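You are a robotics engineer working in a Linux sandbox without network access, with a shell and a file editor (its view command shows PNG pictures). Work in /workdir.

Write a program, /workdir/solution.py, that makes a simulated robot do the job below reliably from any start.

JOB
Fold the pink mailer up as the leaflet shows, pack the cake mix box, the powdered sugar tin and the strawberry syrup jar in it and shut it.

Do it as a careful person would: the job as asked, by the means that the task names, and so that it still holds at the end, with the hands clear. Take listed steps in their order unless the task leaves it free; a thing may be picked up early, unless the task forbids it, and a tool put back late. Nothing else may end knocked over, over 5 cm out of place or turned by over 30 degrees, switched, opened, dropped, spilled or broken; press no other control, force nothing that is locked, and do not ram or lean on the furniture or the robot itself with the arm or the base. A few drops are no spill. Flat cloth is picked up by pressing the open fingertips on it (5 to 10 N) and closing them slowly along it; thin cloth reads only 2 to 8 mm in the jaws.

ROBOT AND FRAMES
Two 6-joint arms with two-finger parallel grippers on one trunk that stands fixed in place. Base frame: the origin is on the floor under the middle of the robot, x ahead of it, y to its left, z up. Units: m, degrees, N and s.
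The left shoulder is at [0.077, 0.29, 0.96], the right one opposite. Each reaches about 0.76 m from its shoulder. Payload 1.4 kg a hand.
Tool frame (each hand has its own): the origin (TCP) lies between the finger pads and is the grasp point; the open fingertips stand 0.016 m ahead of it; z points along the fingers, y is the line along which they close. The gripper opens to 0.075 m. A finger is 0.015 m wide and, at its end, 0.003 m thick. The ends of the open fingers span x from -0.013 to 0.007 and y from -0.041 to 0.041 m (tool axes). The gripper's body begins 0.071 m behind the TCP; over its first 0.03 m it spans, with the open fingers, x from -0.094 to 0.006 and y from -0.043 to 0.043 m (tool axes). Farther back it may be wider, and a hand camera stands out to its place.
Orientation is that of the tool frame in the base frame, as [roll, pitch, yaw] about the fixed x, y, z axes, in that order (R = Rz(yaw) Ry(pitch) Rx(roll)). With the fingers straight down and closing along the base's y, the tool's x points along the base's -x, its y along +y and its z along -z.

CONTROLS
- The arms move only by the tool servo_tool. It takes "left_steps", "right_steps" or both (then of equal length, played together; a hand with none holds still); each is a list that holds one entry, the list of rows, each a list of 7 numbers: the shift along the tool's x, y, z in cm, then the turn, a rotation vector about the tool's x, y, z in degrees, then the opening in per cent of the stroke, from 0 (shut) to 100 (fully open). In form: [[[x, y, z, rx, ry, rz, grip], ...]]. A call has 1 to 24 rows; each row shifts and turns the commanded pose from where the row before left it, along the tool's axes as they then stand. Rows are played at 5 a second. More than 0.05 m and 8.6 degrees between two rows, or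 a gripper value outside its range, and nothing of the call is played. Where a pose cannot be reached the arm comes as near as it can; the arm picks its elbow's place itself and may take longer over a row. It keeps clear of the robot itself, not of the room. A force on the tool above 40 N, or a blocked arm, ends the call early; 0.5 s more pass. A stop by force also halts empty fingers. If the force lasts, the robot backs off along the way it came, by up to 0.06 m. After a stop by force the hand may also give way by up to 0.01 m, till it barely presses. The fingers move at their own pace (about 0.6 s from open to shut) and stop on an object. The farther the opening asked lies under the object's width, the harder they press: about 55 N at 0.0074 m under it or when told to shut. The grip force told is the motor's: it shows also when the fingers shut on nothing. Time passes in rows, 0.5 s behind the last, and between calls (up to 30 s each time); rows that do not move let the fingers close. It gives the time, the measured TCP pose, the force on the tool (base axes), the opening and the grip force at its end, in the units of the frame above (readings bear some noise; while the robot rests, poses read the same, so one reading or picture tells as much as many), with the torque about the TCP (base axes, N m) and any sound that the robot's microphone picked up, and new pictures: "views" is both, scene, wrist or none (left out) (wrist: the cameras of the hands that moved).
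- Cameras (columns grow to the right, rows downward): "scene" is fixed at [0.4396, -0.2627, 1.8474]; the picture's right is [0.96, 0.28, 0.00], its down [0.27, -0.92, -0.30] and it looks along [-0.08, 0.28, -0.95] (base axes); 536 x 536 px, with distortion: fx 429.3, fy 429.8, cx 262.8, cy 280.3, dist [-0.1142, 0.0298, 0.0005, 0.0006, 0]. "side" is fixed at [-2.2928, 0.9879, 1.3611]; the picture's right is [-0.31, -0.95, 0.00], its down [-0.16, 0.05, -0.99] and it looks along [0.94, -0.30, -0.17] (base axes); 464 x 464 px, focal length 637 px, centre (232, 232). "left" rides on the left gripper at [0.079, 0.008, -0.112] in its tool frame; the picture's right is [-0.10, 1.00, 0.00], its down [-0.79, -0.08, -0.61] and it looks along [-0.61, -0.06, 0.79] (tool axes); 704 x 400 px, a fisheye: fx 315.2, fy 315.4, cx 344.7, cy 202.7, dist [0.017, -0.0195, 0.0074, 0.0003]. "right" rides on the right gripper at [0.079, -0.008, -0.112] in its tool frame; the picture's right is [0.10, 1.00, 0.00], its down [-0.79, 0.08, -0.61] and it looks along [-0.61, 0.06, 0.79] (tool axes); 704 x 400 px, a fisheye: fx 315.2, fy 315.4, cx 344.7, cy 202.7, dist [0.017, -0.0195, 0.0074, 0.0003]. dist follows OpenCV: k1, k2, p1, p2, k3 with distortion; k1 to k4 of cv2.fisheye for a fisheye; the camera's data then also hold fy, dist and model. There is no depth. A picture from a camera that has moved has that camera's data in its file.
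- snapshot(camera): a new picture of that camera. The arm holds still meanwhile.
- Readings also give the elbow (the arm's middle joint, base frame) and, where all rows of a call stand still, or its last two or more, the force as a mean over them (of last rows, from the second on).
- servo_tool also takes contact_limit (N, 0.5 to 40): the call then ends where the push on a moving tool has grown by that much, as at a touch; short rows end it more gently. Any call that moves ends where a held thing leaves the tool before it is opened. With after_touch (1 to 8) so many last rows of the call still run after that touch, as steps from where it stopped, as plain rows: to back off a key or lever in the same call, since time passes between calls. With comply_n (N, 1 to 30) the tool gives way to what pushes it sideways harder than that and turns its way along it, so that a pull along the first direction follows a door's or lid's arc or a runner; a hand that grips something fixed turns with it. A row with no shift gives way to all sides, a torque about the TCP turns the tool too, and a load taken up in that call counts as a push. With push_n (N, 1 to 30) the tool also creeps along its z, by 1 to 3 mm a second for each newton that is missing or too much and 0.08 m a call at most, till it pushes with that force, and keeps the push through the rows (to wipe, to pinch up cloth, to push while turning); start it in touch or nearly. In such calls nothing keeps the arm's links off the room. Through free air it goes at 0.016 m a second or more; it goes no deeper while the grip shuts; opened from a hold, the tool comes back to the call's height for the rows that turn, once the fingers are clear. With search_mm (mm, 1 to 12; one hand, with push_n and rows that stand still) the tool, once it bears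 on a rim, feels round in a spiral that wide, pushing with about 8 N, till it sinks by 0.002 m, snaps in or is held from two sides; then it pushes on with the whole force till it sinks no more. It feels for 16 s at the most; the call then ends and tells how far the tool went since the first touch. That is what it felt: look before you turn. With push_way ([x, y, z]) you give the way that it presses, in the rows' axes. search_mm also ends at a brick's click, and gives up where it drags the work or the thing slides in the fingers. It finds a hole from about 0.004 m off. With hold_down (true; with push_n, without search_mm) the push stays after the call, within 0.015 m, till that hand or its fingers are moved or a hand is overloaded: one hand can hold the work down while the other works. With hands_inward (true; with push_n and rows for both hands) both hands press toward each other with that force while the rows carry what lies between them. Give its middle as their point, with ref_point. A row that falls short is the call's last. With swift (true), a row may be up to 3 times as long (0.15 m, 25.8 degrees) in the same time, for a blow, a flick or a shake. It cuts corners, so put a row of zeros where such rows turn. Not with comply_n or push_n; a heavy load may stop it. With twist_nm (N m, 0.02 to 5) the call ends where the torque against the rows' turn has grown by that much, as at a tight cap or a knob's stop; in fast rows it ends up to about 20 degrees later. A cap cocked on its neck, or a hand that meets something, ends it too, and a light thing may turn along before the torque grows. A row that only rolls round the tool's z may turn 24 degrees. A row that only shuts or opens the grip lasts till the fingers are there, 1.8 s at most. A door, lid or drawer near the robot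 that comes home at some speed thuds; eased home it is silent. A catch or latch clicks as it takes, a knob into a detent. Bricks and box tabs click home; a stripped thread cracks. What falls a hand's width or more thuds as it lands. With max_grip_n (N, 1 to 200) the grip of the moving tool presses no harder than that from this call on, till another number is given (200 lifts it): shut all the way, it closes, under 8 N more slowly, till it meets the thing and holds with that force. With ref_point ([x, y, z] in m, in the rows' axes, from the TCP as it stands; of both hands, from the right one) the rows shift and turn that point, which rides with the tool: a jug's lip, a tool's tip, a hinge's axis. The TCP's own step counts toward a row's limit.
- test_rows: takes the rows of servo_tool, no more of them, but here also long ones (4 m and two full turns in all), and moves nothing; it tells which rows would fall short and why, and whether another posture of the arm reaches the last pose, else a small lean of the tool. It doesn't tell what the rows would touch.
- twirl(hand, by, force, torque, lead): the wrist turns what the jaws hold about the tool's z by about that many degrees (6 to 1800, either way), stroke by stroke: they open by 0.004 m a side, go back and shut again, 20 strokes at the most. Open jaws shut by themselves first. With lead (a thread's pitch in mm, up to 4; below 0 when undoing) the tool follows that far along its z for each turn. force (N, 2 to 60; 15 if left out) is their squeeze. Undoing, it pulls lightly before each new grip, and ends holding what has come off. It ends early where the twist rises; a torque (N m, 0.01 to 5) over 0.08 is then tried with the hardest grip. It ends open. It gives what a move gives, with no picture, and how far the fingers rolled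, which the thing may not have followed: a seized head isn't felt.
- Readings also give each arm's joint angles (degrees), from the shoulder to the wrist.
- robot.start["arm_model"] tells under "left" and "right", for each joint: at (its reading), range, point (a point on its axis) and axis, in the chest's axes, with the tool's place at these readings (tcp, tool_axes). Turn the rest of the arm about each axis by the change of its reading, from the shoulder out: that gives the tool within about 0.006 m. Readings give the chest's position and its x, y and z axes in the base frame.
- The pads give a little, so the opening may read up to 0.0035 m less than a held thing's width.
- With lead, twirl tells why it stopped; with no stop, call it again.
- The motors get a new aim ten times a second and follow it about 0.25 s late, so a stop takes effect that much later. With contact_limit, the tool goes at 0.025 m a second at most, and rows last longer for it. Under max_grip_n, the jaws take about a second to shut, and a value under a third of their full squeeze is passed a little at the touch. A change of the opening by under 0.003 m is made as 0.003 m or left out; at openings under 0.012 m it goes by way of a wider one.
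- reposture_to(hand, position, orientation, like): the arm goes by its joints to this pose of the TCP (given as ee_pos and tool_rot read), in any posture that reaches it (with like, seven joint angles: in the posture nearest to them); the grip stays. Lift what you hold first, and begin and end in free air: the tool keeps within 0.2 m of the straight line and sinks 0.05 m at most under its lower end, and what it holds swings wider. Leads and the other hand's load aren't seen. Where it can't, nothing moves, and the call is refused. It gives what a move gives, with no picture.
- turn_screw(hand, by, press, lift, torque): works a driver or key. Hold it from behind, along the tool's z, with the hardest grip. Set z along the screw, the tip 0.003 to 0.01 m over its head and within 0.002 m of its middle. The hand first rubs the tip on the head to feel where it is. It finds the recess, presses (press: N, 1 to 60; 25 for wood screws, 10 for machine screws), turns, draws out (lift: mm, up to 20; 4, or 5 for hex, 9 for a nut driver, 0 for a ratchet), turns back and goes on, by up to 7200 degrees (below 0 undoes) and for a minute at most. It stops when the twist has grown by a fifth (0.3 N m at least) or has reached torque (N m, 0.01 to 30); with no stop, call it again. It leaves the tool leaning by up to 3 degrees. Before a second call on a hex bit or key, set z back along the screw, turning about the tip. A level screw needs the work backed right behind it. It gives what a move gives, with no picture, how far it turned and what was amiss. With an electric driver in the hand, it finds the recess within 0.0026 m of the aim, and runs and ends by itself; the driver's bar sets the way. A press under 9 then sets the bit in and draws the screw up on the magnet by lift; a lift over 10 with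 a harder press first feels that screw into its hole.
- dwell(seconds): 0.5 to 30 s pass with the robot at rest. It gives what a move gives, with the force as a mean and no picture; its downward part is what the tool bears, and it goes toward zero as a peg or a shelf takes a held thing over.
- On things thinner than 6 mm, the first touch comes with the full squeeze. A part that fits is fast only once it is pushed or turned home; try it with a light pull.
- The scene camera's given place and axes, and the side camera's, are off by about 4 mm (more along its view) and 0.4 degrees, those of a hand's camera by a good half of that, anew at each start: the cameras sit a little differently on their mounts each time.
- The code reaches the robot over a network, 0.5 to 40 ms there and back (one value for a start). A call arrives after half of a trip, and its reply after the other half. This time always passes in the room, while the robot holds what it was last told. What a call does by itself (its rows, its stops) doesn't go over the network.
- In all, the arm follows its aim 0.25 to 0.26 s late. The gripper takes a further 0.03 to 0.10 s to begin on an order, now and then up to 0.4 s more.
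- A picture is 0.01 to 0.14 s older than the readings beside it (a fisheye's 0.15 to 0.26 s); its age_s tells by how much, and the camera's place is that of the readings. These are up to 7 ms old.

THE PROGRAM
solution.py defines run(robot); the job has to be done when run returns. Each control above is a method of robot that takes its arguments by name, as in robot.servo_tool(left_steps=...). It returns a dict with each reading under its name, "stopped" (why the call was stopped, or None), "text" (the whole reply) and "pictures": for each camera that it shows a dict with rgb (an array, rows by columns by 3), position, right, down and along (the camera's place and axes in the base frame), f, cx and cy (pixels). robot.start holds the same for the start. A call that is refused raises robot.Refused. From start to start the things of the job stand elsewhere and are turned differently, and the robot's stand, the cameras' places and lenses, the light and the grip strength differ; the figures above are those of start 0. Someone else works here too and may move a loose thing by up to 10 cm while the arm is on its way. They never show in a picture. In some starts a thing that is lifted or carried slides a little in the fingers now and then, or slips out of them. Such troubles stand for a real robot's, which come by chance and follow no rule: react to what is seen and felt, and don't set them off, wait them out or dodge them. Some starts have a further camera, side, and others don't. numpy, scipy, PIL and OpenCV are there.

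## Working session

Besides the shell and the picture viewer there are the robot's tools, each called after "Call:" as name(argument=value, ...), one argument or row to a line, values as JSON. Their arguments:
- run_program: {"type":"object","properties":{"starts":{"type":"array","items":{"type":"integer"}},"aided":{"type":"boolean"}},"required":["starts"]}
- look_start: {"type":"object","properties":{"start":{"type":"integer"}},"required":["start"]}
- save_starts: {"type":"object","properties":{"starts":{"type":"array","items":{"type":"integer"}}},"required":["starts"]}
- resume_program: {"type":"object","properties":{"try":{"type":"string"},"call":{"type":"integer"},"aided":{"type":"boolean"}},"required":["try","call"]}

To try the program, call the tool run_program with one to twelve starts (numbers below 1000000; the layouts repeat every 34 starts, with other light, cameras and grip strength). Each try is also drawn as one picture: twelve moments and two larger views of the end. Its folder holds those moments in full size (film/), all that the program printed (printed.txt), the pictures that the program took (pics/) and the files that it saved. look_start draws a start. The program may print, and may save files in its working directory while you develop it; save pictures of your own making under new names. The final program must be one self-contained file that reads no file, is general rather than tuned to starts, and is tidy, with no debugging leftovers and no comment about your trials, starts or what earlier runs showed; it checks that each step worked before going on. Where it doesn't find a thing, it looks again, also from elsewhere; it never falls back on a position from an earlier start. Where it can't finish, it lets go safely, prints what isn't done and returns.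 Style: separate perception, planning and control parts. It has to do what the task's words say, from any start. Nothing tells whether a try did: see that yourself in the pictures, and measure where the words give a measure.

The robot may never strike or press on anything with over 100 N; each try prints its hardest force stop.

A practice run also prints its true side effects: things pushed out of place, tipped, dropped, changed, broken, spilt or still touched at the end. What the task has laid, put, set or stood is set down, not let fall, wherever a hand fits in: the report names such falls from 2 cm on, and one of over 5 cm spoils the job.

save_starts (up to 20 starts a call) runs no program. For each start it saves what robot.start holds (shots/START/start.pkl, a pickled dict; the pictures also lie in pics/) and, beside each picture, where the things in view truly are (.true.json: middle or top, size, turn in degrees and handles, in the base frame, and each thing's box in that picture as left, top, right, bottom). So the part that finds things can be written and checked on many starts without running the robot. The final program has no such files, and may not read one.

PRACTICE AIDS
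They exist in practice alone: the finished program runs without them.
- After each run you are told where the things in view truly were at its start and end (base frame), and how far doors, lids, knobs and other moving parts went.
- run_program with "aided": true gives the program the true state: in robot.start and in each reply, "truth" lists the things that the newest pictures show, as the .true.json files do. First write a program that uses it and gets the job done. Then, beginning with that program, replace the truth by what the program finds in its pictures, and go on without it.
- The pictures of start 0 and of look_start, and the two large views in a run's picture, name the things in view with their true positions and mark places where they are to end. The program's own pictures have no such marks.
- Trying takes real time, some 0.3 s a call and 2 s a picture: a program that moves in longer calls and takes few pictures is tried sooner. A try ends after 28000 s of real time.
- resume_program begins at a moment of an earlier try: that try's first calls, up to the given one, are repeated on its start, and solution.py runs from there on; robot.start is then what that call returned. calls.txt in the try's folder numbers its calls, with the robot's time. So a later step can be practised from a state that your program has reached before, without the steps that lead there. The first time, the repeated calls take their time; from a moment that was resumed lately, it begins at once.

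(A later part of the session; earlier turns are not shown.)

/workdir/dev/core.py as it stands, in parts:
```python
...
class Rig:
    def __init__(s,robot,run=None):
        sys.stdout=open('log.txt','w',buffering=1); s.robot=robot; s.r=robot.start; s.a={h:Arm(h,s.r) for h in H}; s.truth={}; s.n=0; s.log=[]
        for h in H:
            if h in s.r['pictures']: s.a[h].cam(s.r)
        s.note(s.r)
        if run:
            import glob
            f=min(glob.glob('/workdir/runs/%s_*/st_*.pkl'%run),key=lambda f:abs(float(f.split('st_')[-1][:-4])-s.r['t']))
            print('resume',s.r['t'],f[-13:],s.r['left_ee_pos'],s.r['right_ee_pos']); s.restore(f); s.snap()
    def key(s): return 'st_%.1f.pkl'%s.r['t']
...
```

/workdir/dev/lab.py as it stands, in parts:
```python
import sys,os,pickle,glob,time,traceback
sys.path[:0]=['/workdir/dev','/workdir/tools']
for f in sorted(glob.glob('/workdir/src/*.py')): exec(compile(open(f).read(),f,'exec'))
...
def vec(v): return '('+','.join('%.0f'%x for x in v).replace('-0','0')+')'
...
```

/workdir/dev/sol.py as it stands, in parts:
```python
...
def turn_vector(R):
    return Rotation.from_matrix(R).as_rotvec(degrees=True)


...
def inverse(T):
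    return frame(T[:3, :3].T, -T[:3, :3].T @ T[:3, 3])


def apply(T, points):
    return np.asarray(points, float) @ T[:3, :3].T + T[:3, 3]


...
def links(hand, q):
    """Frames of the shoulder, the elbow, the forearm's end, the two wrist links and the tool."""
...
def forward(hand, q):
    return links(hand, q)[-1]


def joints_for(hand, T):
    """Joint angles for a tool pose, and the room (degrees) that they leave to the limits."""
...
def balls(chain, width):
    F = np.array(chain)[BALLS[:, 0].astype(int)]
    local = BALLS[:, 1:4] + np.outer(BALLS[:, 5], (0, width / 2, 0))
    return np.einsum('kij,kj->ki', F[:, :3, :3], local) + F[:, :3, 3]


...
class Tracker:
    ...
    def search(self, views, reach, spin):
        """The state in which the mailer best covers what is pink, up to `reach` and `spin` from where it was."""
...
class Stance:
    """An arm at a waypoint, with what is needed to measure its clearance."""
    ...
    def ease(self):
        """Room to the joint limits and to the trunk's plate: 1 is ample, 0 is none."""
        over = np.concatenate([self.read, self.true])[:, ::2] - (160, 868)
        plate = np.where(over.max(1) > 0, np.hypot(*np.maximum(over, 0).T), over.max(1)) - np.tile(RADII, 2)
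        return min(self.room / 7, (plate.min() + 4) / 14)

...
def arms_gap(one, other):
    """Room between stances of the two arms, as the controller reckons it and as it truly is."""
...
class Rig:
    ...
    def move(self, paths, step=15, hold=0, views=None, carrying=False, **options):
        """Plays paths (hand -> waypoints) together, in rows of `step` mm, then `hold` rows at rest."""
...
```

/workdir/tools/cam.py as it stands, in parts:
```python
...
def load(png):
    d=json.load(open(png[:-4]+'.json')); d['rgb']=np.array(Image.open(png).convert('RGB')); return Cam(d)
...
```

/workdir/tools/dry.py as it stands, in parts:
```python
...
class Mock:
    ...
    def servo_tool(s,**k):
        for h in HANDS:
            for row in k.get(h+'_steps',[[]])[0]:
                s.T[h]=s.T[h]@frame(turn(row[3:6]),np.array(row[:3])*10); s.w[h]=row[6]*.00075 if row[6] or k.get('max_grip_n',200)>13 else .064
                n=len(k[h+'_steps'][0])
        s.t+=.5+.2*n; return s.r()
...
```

```bash
cd /workdir && cat > solution.py <<'E'
import os; os.environ['OMP_NUM_THREADS']=os.environ['OPENBLAS_NUM_THREADS']='1'
import sys; sys.path.insert(0,'/workdir/dev')
from lab import *
def run(robot):
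    sys.stdout=open('log.txt','w',buffering=1)
    rig=Rig(robot); arms=rig.arms; rng=np.random.default_rng(int(abs(robot.start['left_ee_pos'][0])*1e4)); t0=time.time()
    rig.move({h:[replace(PARKED[h],width=OPEN)] for h in HANDS},step=30,hold=2)
    home={h:joints_for(h,arms[h].command)[0] for h in HANDS}
    def test(goal,ts,w):
        a={}
        for h,q in goal.items():
            P=[arms[h].command]+[forward(h,home[h]+(q-home[h])*t) for t in ts]; S=[inverse(x)@y for x,y in zip(P,P[1:])]
            a[h+'_steps']=[[[round(float(v),5) for v in (*s[:3,3]/10,*turn_vector(s[:3,:3]),w[h]/OPEN*100)] for s in S]]
        return robot.test_rows(**a)['text']
    def sample(h,lo,hi):
        s=SIDES[HANDS.index(h)]
        while True:
            p=rng.uniform(lo,hi)*(1,s,1); l=rng.normal(0,25,2); T=way(np.eye(4),p,rng.uniform(-180,180),l).pose; q,room=joints_for(h,T)
            if room>2 and Stance(arms[h],Way(T)).ease()>0.3: return q
    data=[]; n=0
    while time.time()-t0<330:
        n+=1; w={h:rng.choice([0,40,75.]) for h in HANDS}
        if n%3==0:
            h=HANDS[n%2]; goal={h:sample(h,(100,0,750),(330,520,1150))}
        else:
            while True:
                goal={h:sample(h,(200,-250,750),(560,250,1100)) for h in HANDS}
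                g=arms_gap(*[[Stance(arms[h],Way(forward(h,goal[h]),w[h]))] for h in HANDS])*15-3
                if -25<g<50: break
        ts=np.linspace(0,1,25)[1:]; txt=test(goal,ts,w); m=re.search(r'[Rr]ows? (\d+)',txt) if 'short' in txt else None
        if n<5 or (m and n<14): print(n,txt[:600])
        if m and 'meet' in txt:
            k=int(m[1]); a,b=(k-1)/24,k/24; ts=np.r_[np.linspace(0,a,13)[1:],np.linspace(a,b,13)[1:]]; t2=test(goal,ts,w); m2=re.search(r'[Rr]ows? (\d+)',t2) if 'short' in t2 else None
            data.append((goal,w,ts[int(m2[1])-1] if m2 else b,t2 if m2 else txt))
        elif not m: data.append((goal,w,None,''))
    pickle.dump((home,data),open('coll.pkl','wb')); print(n,len(data),sum(d[2] is not None for d in data))
    # what a short row does to the command
    for goal,w,t,txt in data:
        if t and len(goal)==1 and 'body' in txt and t<0.8 and min(forward(h,home[h]+(q-home[h])*u)[2,3] for h,q in goal.items() for u in (t/2,t,1))>880:
            (h,q),=goal.items()
            try: rig.move({h:[Way(forward(h,home[h]+(q-home[h])*u),w[h]) for u in np.linspace(0,1,12)]},step=20)
            except Stopped as e: print('STOP',rig.reply['text']); print('cmd',vec(arms[h].command[:3,3]))
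            print(robot.servo_tool(**{h+'_steps':[[[0,0,0,0,0,0,w[h]/OPEN*100]]*3]})['text']); break
E
```

```text
(no output)
```

Call:
run_program(
  starts=[0,23],
  aided=true,
)

```text
start 0: the program ran to its end; ended at 117 s after 2564 calls; force stops 0; side effects: none; picture: runs/078_start0/film.png
truly, at the start (base frame, m): pink mailer middle [0.259, 0.184, 0.741], turned -20.0 degrees; cake mix box middle [0.602, -0.23, 0.766], turned -155.0 degrees; pink mailer inside top [0.26, 0.188, 0.743], turned -20.0 degrees; powdered sugar tin middle [0.583, -0.141, 0.766], turned -170.0 degrees; strawberry syrup jar middle [0.524, -0.075, 0.773], turned -158.0 degrees; pink mailer right outer wall middle [0.395, 0.134, 0.741], turned to 0.0 degrees (shut 90.0, open 0.0); pink mailer front wall middle [0.224, 0.088, 0.741], turned to 0.0 degrees (shut 90.0, open 0.0); pink mailer right front ear middle [0.351, 0.042, 0.741], turned to -0.0 degrees (shut 90.0, open 0.0); pink mailer right wall top middle [0.433, 0.12, 0.741], turned to 0.0 degrees (shut 90.0, open 0.0); pink mailer back wall middle [0.295, 0.281, 0.741], turned to -0.0 degrees (shut 90.0, open 0.0); pink mailer right back ear middle [0.421, 0.233, 0.741], turned to 0.0 degrees (shut 90.0, open 0.0); pink mailer right inner wall middle [0.469, 0.107, 0.741], turned to 0.0 degrees (shut 90.0, open 0.0); pink mailer left outer wall middle [0.123, 0.234, 0.741], turned to 0.0 degrees (shut 90.0, open 0.0); pink mailer left front ear middle [0.097, 0.135, 0.741], turned to -0.0 degrees (shut 90.0, open 0.0); pink mailer left back ear middle [0.167, 0.326, 0.741], turned to 0.0 degrees (shut 90.0, open 0.0); pink mailer lid middle [0.329, 0.376, 0.741], turned to 0.0 degrees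 (shut 90.0, open 0.0)
truly, at the end (base frame, m): pink mailer middle [0.259, 0.184, 0.741], turned -20.0 degrees; cake mix box middle [0.602, -0.23, 0.766], turned -155.0 degrees; pink mailer inside top [0.26, 0.188, 0.743], turned -20.0 degrees; powdered sugar tin middle [0.583, -0.141, 0.766], turned -170.0 degrees; strawberry syrup jar middle [0.524, -0.075, 0.773], turned -158.0 degrees; pink mailer left back ear middle [0.167, 0.326, 0.741], turned to 0.0 degrees (shut 90.0, open 0.0); pink mailer left lid wing middle [0.213, 0.42, 0.741], turned to 0.0 degrees (shut 90.0, open 0.0); pink mailer left inner wall middle [0.049, 0.261, 0.741], turned to 0.0 degrees (shut 90.0, open 0.0); pink mailer left outer wall middle [0.123, 0.234, 0.741], turned to 0.0 degrees (shut 90.0, open 0.0); pink mailer back wall middle [0.295, 0.281, 0.741], turned to -0.0 degrees (shut 90.0, open 0.0); pink mailer lid middle [0.329, 0.376, 0.741], turned to 0.0 degrees (shut 90.0, open 0.0); pink mailer left front ear middle [0.097, 0.135, 0.741], turned to -0.0 degrees (shut 90.0, open 0.0); pink mailer tuck flap middle [0.363, 0.468, 0.741], turned to -0.0 degrees (shut 90.0, open 0.0); pink mailer front wall middle [0.224, 0.088, 0.741], turned to 0.0 degrees (shut 90.0, open 0.0); pink mailer right back ear middle [0.421, 0.233, 0.741], turned to 0.0 degrees (shut 90.0, open 0.0); pink mailer right lid wing middle [0.447, 0.334, 0.741], turned to 0.0 degrees (shut 90.0, open 0.0)
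truly, parts that move: pink mailer right outer wall turns from 90 (shut) to 0 (open) degrees: 0 at the start, 0 to 0 on the way, 0 at the end; pink mailer front wall turns from 90 (shut) to 0 (open) degrees: 0 at the start, 0 to 0 on the way, 0 at the end; pink mailer right front ear turns from 90 (shut) to 0 (open) degrees: -0 at the start, -0 to -0 on the way, -0 at the end; pink mailer right wall top turns from 90 (shut) to 0 (open) degrees: 0 at the start, 0 to 0 on the way, 0 at the end; pink mailer back wall turns from 90 (shut) to 0 (open) degrees: -0 at the start, -0 to -0 on the way, -0 at the end; pink mailer right back ear turns from 90 (shut) to 0 (open) degrees: 0 at the start, 0 to 0 on the way, 0 at the end; pink mailer right inner wall turns from 90 (shut) to 0 (open) degrees: 0 at the start, 0 to 0 on the way, 0 at the end; pink mailer left outer wall turns from 90 (shut) to 0 (open) degrees: 0 at the start, 0 to 0 on the way, 0 at the end

start 23: the program ran to its end; ended at 80 s after 2750 calls; force stops 0; side effects: none; picture: runs/078_start23/film.png
truly, at the start (base frame, m): pink mailer middle [0.419, 0.13, 0.741], turned -23.0 degrees; cake mix box middle [0.644, -0.18, 0.766], turned 62.0 degrees; pink mailer inside top [0.421, 0.133, 0.743], turned -23.0 degrees; powdered sugar tin middle [0.714, -0.239, 0.766], turned 47.0 degrees; strawberry syrup jar middle [0.8, -0.256, 0.773], turned 59.0 degrees; pink mailer left front ear middle [0.255, 0.089, 0.741], turned to -0.0 degrees (shut 90.0, open 0.0); pink mailer front wall middle [0.379, 0.035, 0.741], turned to 0.0 degrees (shut 90.0, open 0.0); pink mailer left outer wall middle [0.286, 0.186, 0.741], turned to 0.0 degrees (shut 90.0, open 0.0); pink mailer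 left wall top middle [0.249, 0.202, 0.741], turned to 0.0 degrees (shut 90.0, open 0.0); pink mailer left inner wall middle [0.213, 0.217, 0.741], turned to 0.0 degrees (shut 90.0, open 0.0); pink mailer left back ear middle [0.335, 0.276, 0.741], turned to 0.0 degrees (shut 90.0, open 0.0); pink mailer back wall middle [0.46, 0.225, 0.741], turned to -0.0 degrees (shut 90.0, open 0.0); pink mailer right front ear middle [0.504, -0.017, 0.741], turned to -0.0 degrees (shut 90.0, open 0.0); pink mailer right outer wall middle [0.553, 0.073, 0.741], turned to 0.0 degrees (shut 90.0, open 0.0); pink mailer right wall top middle [0.589, 0.057, 0.741], turned to 0.0 degrees (shut 90.0, open 0.0); pink mailer right back ear middle [0.583, 0.17, 0.741], turned to 0.0 degrees (shut 90.0, open 0.0)
truly, at the end (base frame, m): pink mailer middle [0.419, 0.13, 0.741], turned -23.0 degrees; cake mix box middle [0.644, -0.18, 0.766], turned 62.0 degrees; pink mailer inside top [0.421, 0.133, 0.743], turned -23.0 degrees; powdered sugar tin middle [0.714, -0.239, 0.766], turned 47.0 degrees; strawberry syrup jar middle [0.8, -0.256, 0.773], turned 59.0 degrees; pink mailer left inner wall middle [0.213, 0.217, 0.741], turned to 0.0 degrees (shut 90.0, open 0.0); pink mailer left back ear middle [0.335, 0.276, 0.741], turned to 0.0 degrees (shut 90.0, open 0.0); pink mailer left wall top middle [0.249, 0.202, 0.741], turned to 0.0 degrees (shut 90.0, open 0.0); pink mailer left lid wing middle [0.385, 0.367, 0.741], turned to 0.0 degrees (shut 90.0, open 0.0); pink mailer left outer wall middle [0.286, 0.186, 0.741], turned to 0.0 degrees (shut 90.0, open 0.0); dish towel middle [0.165, 0.657, 0.769], its own corners [[0.289, 0.674, 0.741], [0.14, 0.629, 0.741], [0.067, 0.54, 0.747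], [0.24, 0.721, 0.786]], 16% lying open; pink mailer left front ear middle [0.255, 0.089, 0.741], turned to -0.0 degrees (shut 90.0, open 0.0); pink mailer back wall middle [0.46, 0.225, 0.741], turned to -0.0 degrees (shut 90.0, open 0.0); pink mailer lid middle [0.499, 0.318, 0.741], turned to 0.0 degrees (shut 90.0, open 0.0); pink mailer tuck flap middle [0.538, 0.408, 0.741], turned to -0.0 degrees (shut 90.0, open 0.0)
truly, parts that move: pink mailer left front ear turns from 90 (shut) to 0 (open) degrees: -0 at the start, -0 to -0 on the way, -0 at the end; pink mailer front wall turns from 90 (shut) to 0 (open) degrees: 0 at the start, 0 to 0 on the way, 0 at the end; pink mailer left outer wall turns from 90 (shut) to 0 (open) degrees: 0 at the start, 0 to 0 on the way, 0 at the end; pink mailer left wall top turns from 90 (shut) to 0 (open) degrees: 0 at the start, 0 to 0 on the way, 0 at the end; pink mailer left inner wall turns from 90 (shut) to 0 (open) degrees: 0 at the start, 0 to 0 on the way, 0 at the end; pink mailer left back ear turns from 90 (shut) to 0 (open) degrees: 0 at the start, 0 to 0 on the way, 0 at the end; pink mailer back wall turns from 90 (shut) to 0 (open) degrees: -0 at the start, -0 to -0 on the way, -0 at the end; pink mailer right front ear turns from 90 (shut) to 0 (open) degrees: -0 at the start, -0 to -0 on the way, -0 at the end
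```

```bash
cd /workdir && cat runs/078_start0/log.txt | cut -c1-700 | head -70; tail -40 runs/078_start23/log.txt | grep -A8 -B1 STOP | cut -c1-400
```

```text
1 every row is in reach
2 every row is in reach
3 every row is in reach
4 every row is in reach
5 right hand would fall short: row 24 (row 24: the arm would meet the other arm; short by 0.011 m and 2.0 degrees; another posture of the arm reaches the last pose)
7 left hand would fall short: row 20, 21 (row 20: the arm would meet the other arm; short by 0.014 m and 2.0 degrees; another posture of the arm reaches the last pose)
right hand would fall short: row 20, 21 (row 20: the arm would meet the other arm; short by 0.009 m and 1.0 degrees; another posture of the arm reaches the last pose)
8 left hand would fall short: row 24 (row 24: the arm would meet the other arm; short by 0.018 m and 4.0 degrees; another posture of the arm reaches the last pose)
right hand would fall short: row 23, 24 (row 23: the arm would meet the other arm; short by 0.016 m and 2.0 degrees; another posture of the arm reaches the last pose)
1923 1923 638
STOP t: 116.0
left_ee_pos: [0.0955, 0.3774, 0.9336]
left_tool_rot: [-159.7, -9.9, -111.8]
left_force: [0.1, 2.3, 1.5]
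left_ft_torque: [-0.38, 0.14, -0.13]
left_gripper_width: 0.0751
left_grip_force: 0.0
left_joint angles: [-87.1, -17.7, 0.0, 135.4, 78.3, 74.0, -19.4]
left_elbow: [0.057, 0.24, 1.211]
left hand out of reach, approached as far as the arm can: row 11 (row 11: the arm would meet the robot's body; short by 0.007 m and 3.0 degrees)
right_ee_pos: [0.2439, -0.3942, 0.9965]
right_tool_rot: [179.7, -0.4, 160.1]
right_force: [0.3, -0.7, 0.2]
right_ft_torque: [-0.02, 0.01, 0.01]
right_gripper_width: 0.0751
right_grip_force: 0.1
right_joint angles: [-26.0, -4.3, 0.0, 105.1, 79.7, 89.8, -6.1]
right_elbow: [0.0601, -0.2999, 1.223]
left joints allow a turn about the tool's z of: [30.0, 0.0]
chest position: [-0.0001, 0.0, 0.9599]
chest axes: [[1.0, 0.0, 0.0], [0.0, 1.0, 0.0], [0.0, 0.0, 1.0]]
cmd (96,377,934)
t: 117.1
left_ee_pos: [0.0955, 0.377, 0.9333]
left_tool_rot: [-159.6, -9.7, -112.0]
left_force: [0.5, 3.8, 1.4]
left_mean force: [-0.12, 3.79, 2.18]
left_ft_torque: [-0.45, 0.12, -0.2]
left_gripper_width: 0.0751
left_grip_force: 0.0
left_joint angles: [-87.2, -17.9, 0.0, 135.5, 78.3, 73.9, -19.7]
left_elbow: [0.0568, 0.239, 1.211]
right_ee_pos: [0.2439, -0.3942, 0.9965]
right_tool_rot: [179.7, -0.4, 160.1]
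right_force: [0.9, -1.0, -1.1]
right_mean force: [0.53, -0.26, -0.14]
right_ft_torque: [-0.01, -0.01, 0.03]
right_gripper_width: 0.0751
right_grip_force: 0.1
right_joint angles: [-26.0, -4.3, 0.0, 105.1, 79.7, 89.8, -6.1]
right_elbow: [0.0601, -0.2999, 1.223]
left joints allow a turn about the tool's z of: [30.0, 0.0]
chest position: [-0.0001, 0.0, 0.9599]
chest axes: [[1.0, 0.0, 0.0], [0.0, 1.0, 0.0], [0.0, 0.0, 1.0]]
```

```bash
cd /workdir && cat > /tmp/c.py <<'E'
import sys; sys.path[:0]=['/workdir/dev','/workdir/tools']
from lab import *
A=[];B=[];FA=[];FB=[]
for d in ('078_start0','078_start23'):
    home,data=pickle.load(open(f'/workdir/runs/{d}/coll.pkl','rb'))
    for goal,w,t,txt in data:
        q={h:home[h]+(goal.get(h,home[h])-home[h])*(t or 1) for h in HANDS}
        if t is None: (FA if len(goal)==2 else FB).append((q,w,list(goal)))
        elif 'other arm' in txt: A.append((q,w,list(goal)))
        else: B.append((q,w,[h for h in HANDS if any(h in l and 'body' in l for l in txt.split('\n'))]))
pickle.dump((A,B,FA,FB),open('/tmp/coll.pkl','wb'))
print(len(A),len(B),len(FA),len(FB))
def gap(q,w):
    a,b=(balls(links(h,q[h]),w[h]) for h in HANDS); g=cdist(a,b)-RADII[:,None]-RADII; return g.min(),np.unravel_index(g.argmin(),g.shape)
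g=np.array([gap(q,w)[0] for q,w,_ in A]); print('boundary',np.percentile(g,[0,5,25,50,75,90,95,99,100]))
print('free',np.percentile([gap(q,w)[0] for q,w,_ in FA],[0,1,5,25,50]))
from collections import Counter
print(Counter(tuple(sorted(map(int,gap(q,w)[1]))) for (q,w,_),x in zip(A,g) if x>8).most_common(20))
for q,w,hs in B[:400:12]:
    for h in hs:
        b=balls(links(h,q[h]),w[h]); r=np.hypot(*(b-MOUNT[h])[:,:2].T)-RADII; k=r[:-1].argmin(); print(h[0],vec(np.degrees(q[h])),k,'%.0f'%r[k],vec(b[k]),w[h])
E
python3 /tmp/c.py; grep -rh "the commanded pose" runs/07*/log.txt runs/07*/printed.txt | head -3 | cut -c1-300
```

```text
1156 169 1473 1185
boundary [-66.6 -36.5 -20.3 -10.9   0.1  13.5  21.3  39.5  58.9]
free [-24.9 -21.8 -13.9   3.2  19.6]
[((15, 18), 20), ((15, 19), 20), ((3, 15), 8), ((2, 15), 6), ((3, 19), 6), ((0, 14), 6), ((14, 19), 5), ((7, 16), 5), ((3, 17), 5), ((0, 15), 5), ((4, 15), 4), ((3, 18), 4), ((7, 19), 4), ((6, 15), 4), ((8, 15), 3), ((1, 15), 3), ((5, 15), 3), ((4, 14), 3), ((9, 18), 2), ((14, 15), 2)]
r (9,-15,64,37,27,-46) 18 12 (105,-293,1184) 0.0
l (-42,-9,43,80,2,32) 18 42 (117,249,1215) 40.0
l (-42,-22,54,73,26,69) 18 -14 (75,287,1203) 75.0
l (67,-1,43,80,-1,-45) 0 66 (102,361,921) 40.0
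l (28,28,34,55,12,-35) 10 149 (224,312,936) 40.0
r (-90,-31,46,70,32,-7) 18 -13 (60,-279,1213) 0.0
r (54,-39,63,48,3,41) 17 -25 (65,-293,1152) 75.0
l (58,-62,45,82,-22,-16) 14 -47 (64,306,1204) 0.0
r (-7,48,32,61,28,1) 4 106 (170,-270,785) 75.0
r (-43,-5,54,39,6,-71) 18 57 (127,-362,1191) 40.0
l (19,8,58,32,-5,-26) 10 83 (152,264,928) 40.0
r (33,11,51,37,-8,81) 18 119 (188,-215,1167) 0.0
l (-59,46,4,73,57,-89) 18 269 (214,39,1109) 40.0
l (-40,14,55,6,-26,17) 10 122 (177,226,849) 75.0
l (44,-19,42,84,-8,83) 18 -3 (83,322,1222) 0.0
!! 88.0 stopped in row 8 (left hand): the held thing left the tool; the commanded pose is now the measured one []
A move broke off: stopped in row 1 (right hand): the force on the tool passed its limit at 47 N (the readings are from after the stop); the commanded pose is now the measured one
A move broke off: stopped in row 5 (left hand): the force on the tool passed its limit at 40 N (the readings are from after the stop); the commanded pose is now the measured one
```

```bash
cd /workdir && cat > /tmp/c2.py <<'E'
import sys; sys.path[:0]=['/workdir/dev','/workdir/tools']
from lab import *
A,B,FA,FB=pickle.load(open('/tmp/coll.pkl','rb'))
np.set_printoptions(precision=0)
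def prep(S): return [np.array([links(h,q[h]) for q,w,_ in S]) for h in HANDS],[np.array([w[h] for q,w,_ in S]) for h in HANDS]
def place(Bl,F,w):
    F=F[:,Bl[:,0].astype(int)]; L=Bl[None,:,1:4]+np.einsum('n,k,j->nkj',w/2,Bl[:,5],[0,1,0]); return np.einsum('nkij,nkj->nki',F[...,:3,:3],L)+F[...,:3,3],F[...,:3,:3]
F,W=prep(A+FA); bd=np.arange(len(A+FA))<len(A)
def gaps(Bl):
    (a,Ra),(b,Rb)=(place(Bl,F[k],W[k]) for k in (0,1)); D=a[:,:,None]-b[:,None]; d=np.linalg.norm(D,axis=-1); g=d-Bl[:,4][:,None]-Bl[:,4]
    return g,D/d[...,None],Ra,Rb
def fit(Bl,free,iters=150):
    Bl=Bl.copy(); m=v=0; B0=Bl.copy()
    for it in range(iters):
        g,u,Ra,Rb=gaps(Bl); gm=g.min((1,2)); s=np.exp(-(g-gm[:,None,None])/2.5); s/=s.sum((1,2))[:,None,None]
        e=np.clip(gm+3,-25,25); c=np.where(bd,np.where(e>0,5*e,e),np.minimum(e,0))[:,None,None]*s
        G=np.zeros((len(Bl),4)); cu=c[...,None]*u
        G[:,:3]=np.einsum('nki,nkij->kj',cu.sum(2),Ra)-np.einsum('nki,nkij->kj',cu.sum(1),Rb); G[:,3]=-c.sum((0,2))-c.sum((0,1))
        G+=0.5*(Bl-B0)[:,1:5]; m=.8*m+.2*G; v=.95*v+.05*G**2; Bl[free,1:5]-=(1.5*(1-it/iters)+.1)*(m/np.sqrt(v+1))[free]
    gm=gaps(Bl)[0].min((1,2)); print('boundary',np.percentile(gm[bd],[0,5,25,50,75,90,95,99,100]),'free',np.percentile(gm[~bd],[0,1,5,25])); return Bl
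extra=np.array([[2,-200,0,-25,38,0],[2,0,0,0,35,0],[3,40,0,60,35,0],[2,-245,0,0,35,0],[1,0,0,-70,35,0],[1,0,0,-140,35,0],[4,30,0,0,30,0],[3,70,0,95,25,0]],float)
Bl=np.vstack([BALLS,extra]); free=np.arange(len(Bl))>=HAND_BALLS
Bl=fit(Bl,free); Bl=fit(Bl,np.ones(len(Bl),bool)); g=gaps(Bl)[0]; i,j=np.unravel_index(g.reshape(len(g),-1).argmin(1),g.shape[1:])
for k,b in enumerate(Bl): print(k,b,((i==k)&bd).sum()+((j==k)&bd).sum())
pickle.dump(Bl,open('/tmp/balls.pkl','wb'))
E
time python3 /tmp/c2.py
```

```text
boundary [-40. -22. -12.  -7.  -1.   3.   7.  13.  21.] free [-36. -22. -15.  -1.]
boundary [-35. -18. -10.  -6.  -1.   2.   4.   8.  14.] free [-34. -18. -13.  -3.]
0 [ 5.  2. 10. 16. 14.  1.] 90
1 [  5. -41.  23. -30.  15.   1.] 87
2 [  5.  17.  50. -55.  15.   1.] 83
3 [   5. -102.   26.  -67.   10.    1.] 72
4 [  5. -10. -30.  32.  14.  -1.] 78
5 [  5. -16. -27. -34.  13.  -1.] 62
6 [  5. -11. -40. -67.   9.  -1.] 30
7 [   5. -110.  -21.  -63.   12.   -1.] 92
8 [  5. -80.  82. -78.  12.   0.] 90
9 [  5. -79. -95. -69.  10.   0.] 78
10 [   5.   85.   -2. -135.   14.    0.] 99
11 [  5.  59. -11. -93.  14.   0.] 57
12 [   5.  -92.  -16. -107.   14.    0.] 100
13 [  4.  11. -26.  48.  14.   0.] 117
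14 [ 3. -9. 31. 12. 23.  0.] 101
15 [ 3. 75. 33. 76. 16.  0.] 222
16 [  2. -65.   3.  -2.  28.   0.] 82
17 [   2. -137.    8.   39.   23.    0.] 22
18 [   2. -194.  -63.  -38.   16.    0.] 25
19 [   2. -253.    7.  -79.   37.    0.] 16
20 [   2. -189.   47.  -28.   25.    0.] 49
21 [  2.  12. -37.  26.  20.   0.] 117
22 [  3.  35. -10.  99.  16.   0.] 254
23 [   2. -214.  -62.    9.   20.    0.] 29
24 [  1.   3.  -2. -56.  23.   0.] 5
25 [   1.  -10.  -14. -144.   25.    0.] 0
26 [  4.   4.  17. -11.  16.   0.] 71
27 [  3. 102. -11. 101.  14.   0.] 184
real	0m58.390s
user	0m54.785s
sys	0m3.706s
```

```bash
cd /workdir && cat > /tmp/c3.py <<'E'
import sys; sys.path[:0]=['/workdir/dev','/workdir/tools']
from lab import *
A,B,FA,FB=pickle.load(open('/tmp/coll.pkl','rb'))
def m(h,q,w):
    ch=links(h,q); b=balls(ch,w); over=b[:,::2]-(160,868); plate=(np.where(over.max(1)>0,np.hypot(*np.maximum(over,0).T),over.max(1))-RADII).min()
    l=(b-MOUNT[h])[:13]; col=np.hypot(np.hypot(l[:,0],l[:,1]),np.maximum(l[:,2]-20,0))-RADII[:13]; 
    u=apply(inverse(ch[0]),b[:14]); up=np.hypot(np.hypot(u[:,0],u[:,1]),u[:,2]-np.clip(u[:,2],0,264))-RADII[:14]
    return plate,col.min(),col.argmin(),l[col.argmin(),2],up.min(),up.argmin()
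R=np.array([m(h,q[h],w[h]) for q,w,hs in B for h in hs]); Fr=np.array([m(h,q[h],w[h]) for q,w,hs in FB for h in hs])
np.set_printoptions(precision=0)
print(len(R)); print('plate of plate cases',np.percentile(R[(R[:,1]>90)&(R[:,4]>70),0],[0,10,50,75,90,100]))
X=R[R[:,0]>8]; print(len(X)); print('col',np.percentile(X[:,1],[0,10,50,75,90,100]),'upper',np.percentile(X[:,4],[0,10,50,75,90,100]))
print(X[np.argsort(-X[:,1])[:25]])
print('free col',np.percentile(Fr[:,1],[0,1,2,5,10]),'upper',np.percentile(Fr[:,4],[0,1,2,5,10]))
E
python3 /tmp/c3.py
```

```text
169
plate of plate cases [-13.  -4.  11.  22.  29. 169.]
135
col [ 28.  49.  64. 107. 154. 315.] upper [-23.  10.  39.  91. 158. 301.]
[[  16.  315.   10.  -57.  301.   10.]
 [  24.  300.   10.  -48.  284.   10.]
 [  15.  276.   10.   14.  258.   10.]
 [  22.  239.    9.  -29.  221.    9.]
 [  22.  228.    8.  -34.  211.    8.]
 [  17.  216.   10.   62.  186.   13.]
 [  12.  215.   10.  -11.  198.   10.]
 [ 169.  187.    3.   97.  152.    3.]
 [  30.  186.    3.  -11.  165.    8.]
 [   8.  180.    9.  -57.  168.   13.]
 [  11.  178.    9.  -17.  159.    9.]
 [  53.  177.    9.   32.  150.   13.]
 [  14.  161.    9.  -62.  154.    9.]
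 [  13.  155.   10.  -56.  146.   10.]
 [  30.  154.    4. -139.  162.   10.]
 [   9.  154.    4. -161.  203.    6.]
 [  30.  153.    8.  -97.  156.   13.]
 [  23.  153.   10.    9.  134.   10.]
 [  17.  149.   10.  -24.  132.   10.]
 [  10.  148.   10.  -36.  133.   10.]
 [  11.  142.    2.  -65.  137.    2.]
 [   9.  141.    0. -112.  163.    0.]
 [  26.  140.    4. -167.  155.    6.]
 [  29.  140.   10.  -27.  123.   10.]
 [  15.  138.    6.  -79.  140.    6.]]
free col [36. 59. 63. 76. 94.] upper [-33.   1.  16.  35.  54.]
```

```bash
cd /workdir && grep -E "lag|stand|drag| c\(|M\(" runs/077_start24/log.txt | cut -c1-100 | sed -n 2,75p | grep -v "e(" 
```

```text
  stand inner (325,60,-80) 
 -22  dragRL 0.91 (140,0,3) cam-88 lean(0,0) || (-140,0,4) cam173 lean(8,20)
  lag (6,7,0)(-3,-2,0) (-8,-3,0)(3,3,0) 
  lag (6,6,0)(-3,-1,0) (-8,-4,0)(2,2,0) 
  lag (6,6,0)(-2,0,0) (-8,-4,0)(1,2,0) 
  lag (5,6,0)(-1,0,0) (-8,-4,0)(0,1,0) 
  lag (5,6,0)(0,1,0) (-8,-4,0)(-1,1,0) 
   021  d(-1,-4,0) | M(325,50,-57)
  stand inner (325,60,-80) 
 -36  dragRL 1.00 (140,0,3) cam-70 lean(0,0) || (-140,0,3) cam144 lean(0,0)
  lag (9,1,0)(-4,0,0) (-1,-2,0)(3,2,0) 
  lag (8,1,0)(-3,0,0) (-1,-2,0)(3,2,0) 
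  lag (8,0,0)(-2,0,0) (-2,-2,0)(3,2,0) 
  lag (8,0,0)(-1,0,0) (-2,-2,0)(3,1,0) 
  lag (8,0,0)(0,0,0) (-2,-2,0)(3,1,0) 
   025  c(1,-1,5) | M(328,64,-75)
  stand inner (325,60,-80) 
 -52  dragRL 1.00 (140,0,3) cam-52 lean(0,0) || (-140,0,3) cam-147 lean(0,0)
  lag (10,-1,0)(-4,0,0) (-7,-3,0)(4,1,0) 
  lag (9,-1,0)(-3,-1,0) (-7,-4,0)(3,1,0) 
  lag (9,-1,0)(-2,-1,0) (-7,-4,0)(2,0,0) 
  lag (9,-1,0)(0,-1,0) (-7,-4,0)(1,0,0) 
  lag (8,-1,0)(1,-1,0) (-8,-4,0)(0,-1,0) 
   029  | M(327,67,-80)
   035  | M(332,67,-81) l.in=20
  stand front (325,30,-60) 
 -97  dragRL 1.00 (140,0,3) cam-45 lean(0,0) || (-140,0,3) cam170 lean(0,0)
  lag (-6,2,0)(4,-1,0) (-3,4,0)(-3,-3,0) 
  lag (-6,2,0)(3,-1,0) (-2,4,0)(-3,-2,0) 
  lag (-6,2,0)(2,-1,0) (-2,4,0)(-3,-2,0) 
  lag (-7,2,0)(1,0,0) (-1,4,0)(-4,-1,0) 
  lag (-6,2,0)(1,0,0) (-1,3,0)(-4,-1,0) 
   039  c(4,7,-7) | M(333,40,-67)
  stand front (325,30,-60) 
 -113  dragRL 1.00 (140,0,3) cam-61 lean(0,0) || (-140,0,3) cam153 lean(0,0)
  lag (-9,-4,0)(4,1,0) (-4,1,0)(-3,-2,0) 
  lag (-9,-4,0)(3,0,0) (-4,1,0)(-4,-2,0) 
  lag (-9,-4,0)(2,0,0) (-4,2,0)(-4,-2,0) 
  lag (-9,-4,0)(1,-1,0) (-3,1,0)(-5,-2,0) 
  lag (-6,-2,0)(0,-1,0) (-2,2,0)(-5,-2,0) 
   043  | M(331,33,-62)
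  stand front (325,30,-60) 
 -129  dragRL 1.00 (140,0,3) cam-67 lean(0,0) || (-140,0,3) cam-163 lean(0,0)
  lag (2,2,0)(2,1,0) (-4,-1,0)(-2,-1,0) 
  lag (0,1,0)(2,2,0) (-3,0,0)(-2,-1,0) 
   054  c(15,8,2) ba-3 | M(349,43,-59) fr=88 r.frea=-16 l.frea=-16
  stand front ear (325,90,-90) 
 -241  dragRL 1.00 (140,0,3) cam-22 lean(0,0) || (-140,0,3) cam-70 lean(0,0)
  lag (9,-8,0)(-4,1,0) (-1,-3,0)(2,3,0) 
  lag (8,-8,0)(-3,0,0) (-1,-3,0)(2,3,0) 
  lag (8,-7,0)(-2,-1,0) (-1,-3,0)(2,2,0) 
  lag (8,-7,0)(-1,-1,0) (-1,-3,0)(2,2,0) 
  lag (8,-7,0)(0,-2,0) (-1,-3,0)(2,2,0) 
   072  c(8,-6,7) | M(336,88,-83)
  stand front ear (325,90,-90) 
 -256  dragRL 1.00 (140,0,3) cam-137 lean(0,0) || (-140,0,3) cam-40 lean(0,0)
  lag (7,2,0)(-4,1,0) (-6,-4,0)(3,2,0) 
  lag (6,1,0)(-3,1,0) (-6,-4,0)(3,1,0) 
  lag (6,1,0)(-2,1,0) (-6,-4,0)(2,1,0) 
  lag (6,1,0)(-1,1,0) (-6,-5,0)(1,0,0) 
  lag (6,1,0)(-1,1,0) (-6,-5,0)(1,0,0) 
   076  | M(334,94,-88)
  stand crank (368,95,-95) 
 -304  dragRL 1.00 (140,0,3) cam-131 lean(0,0) || (-140,0,3) cam-33 lean(0,0)
  lag (-22,-4,0)(4,1,0) (-21,-2,0)(4,0,0) 
  lag (-23,-4,0)(1,1,0) (-20,-2,0)(1,0,0) 
  lag (-10,0,0)(-2,0,0) (-11,-2,0)(-1,0,0) 
  lag (0,4,0)(-3,0,0) (0,-2,0)(-2,0,0) 
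  lag (0,4,0)(-3,1,0) (0,-2,0)(-2,-1,0) 
```

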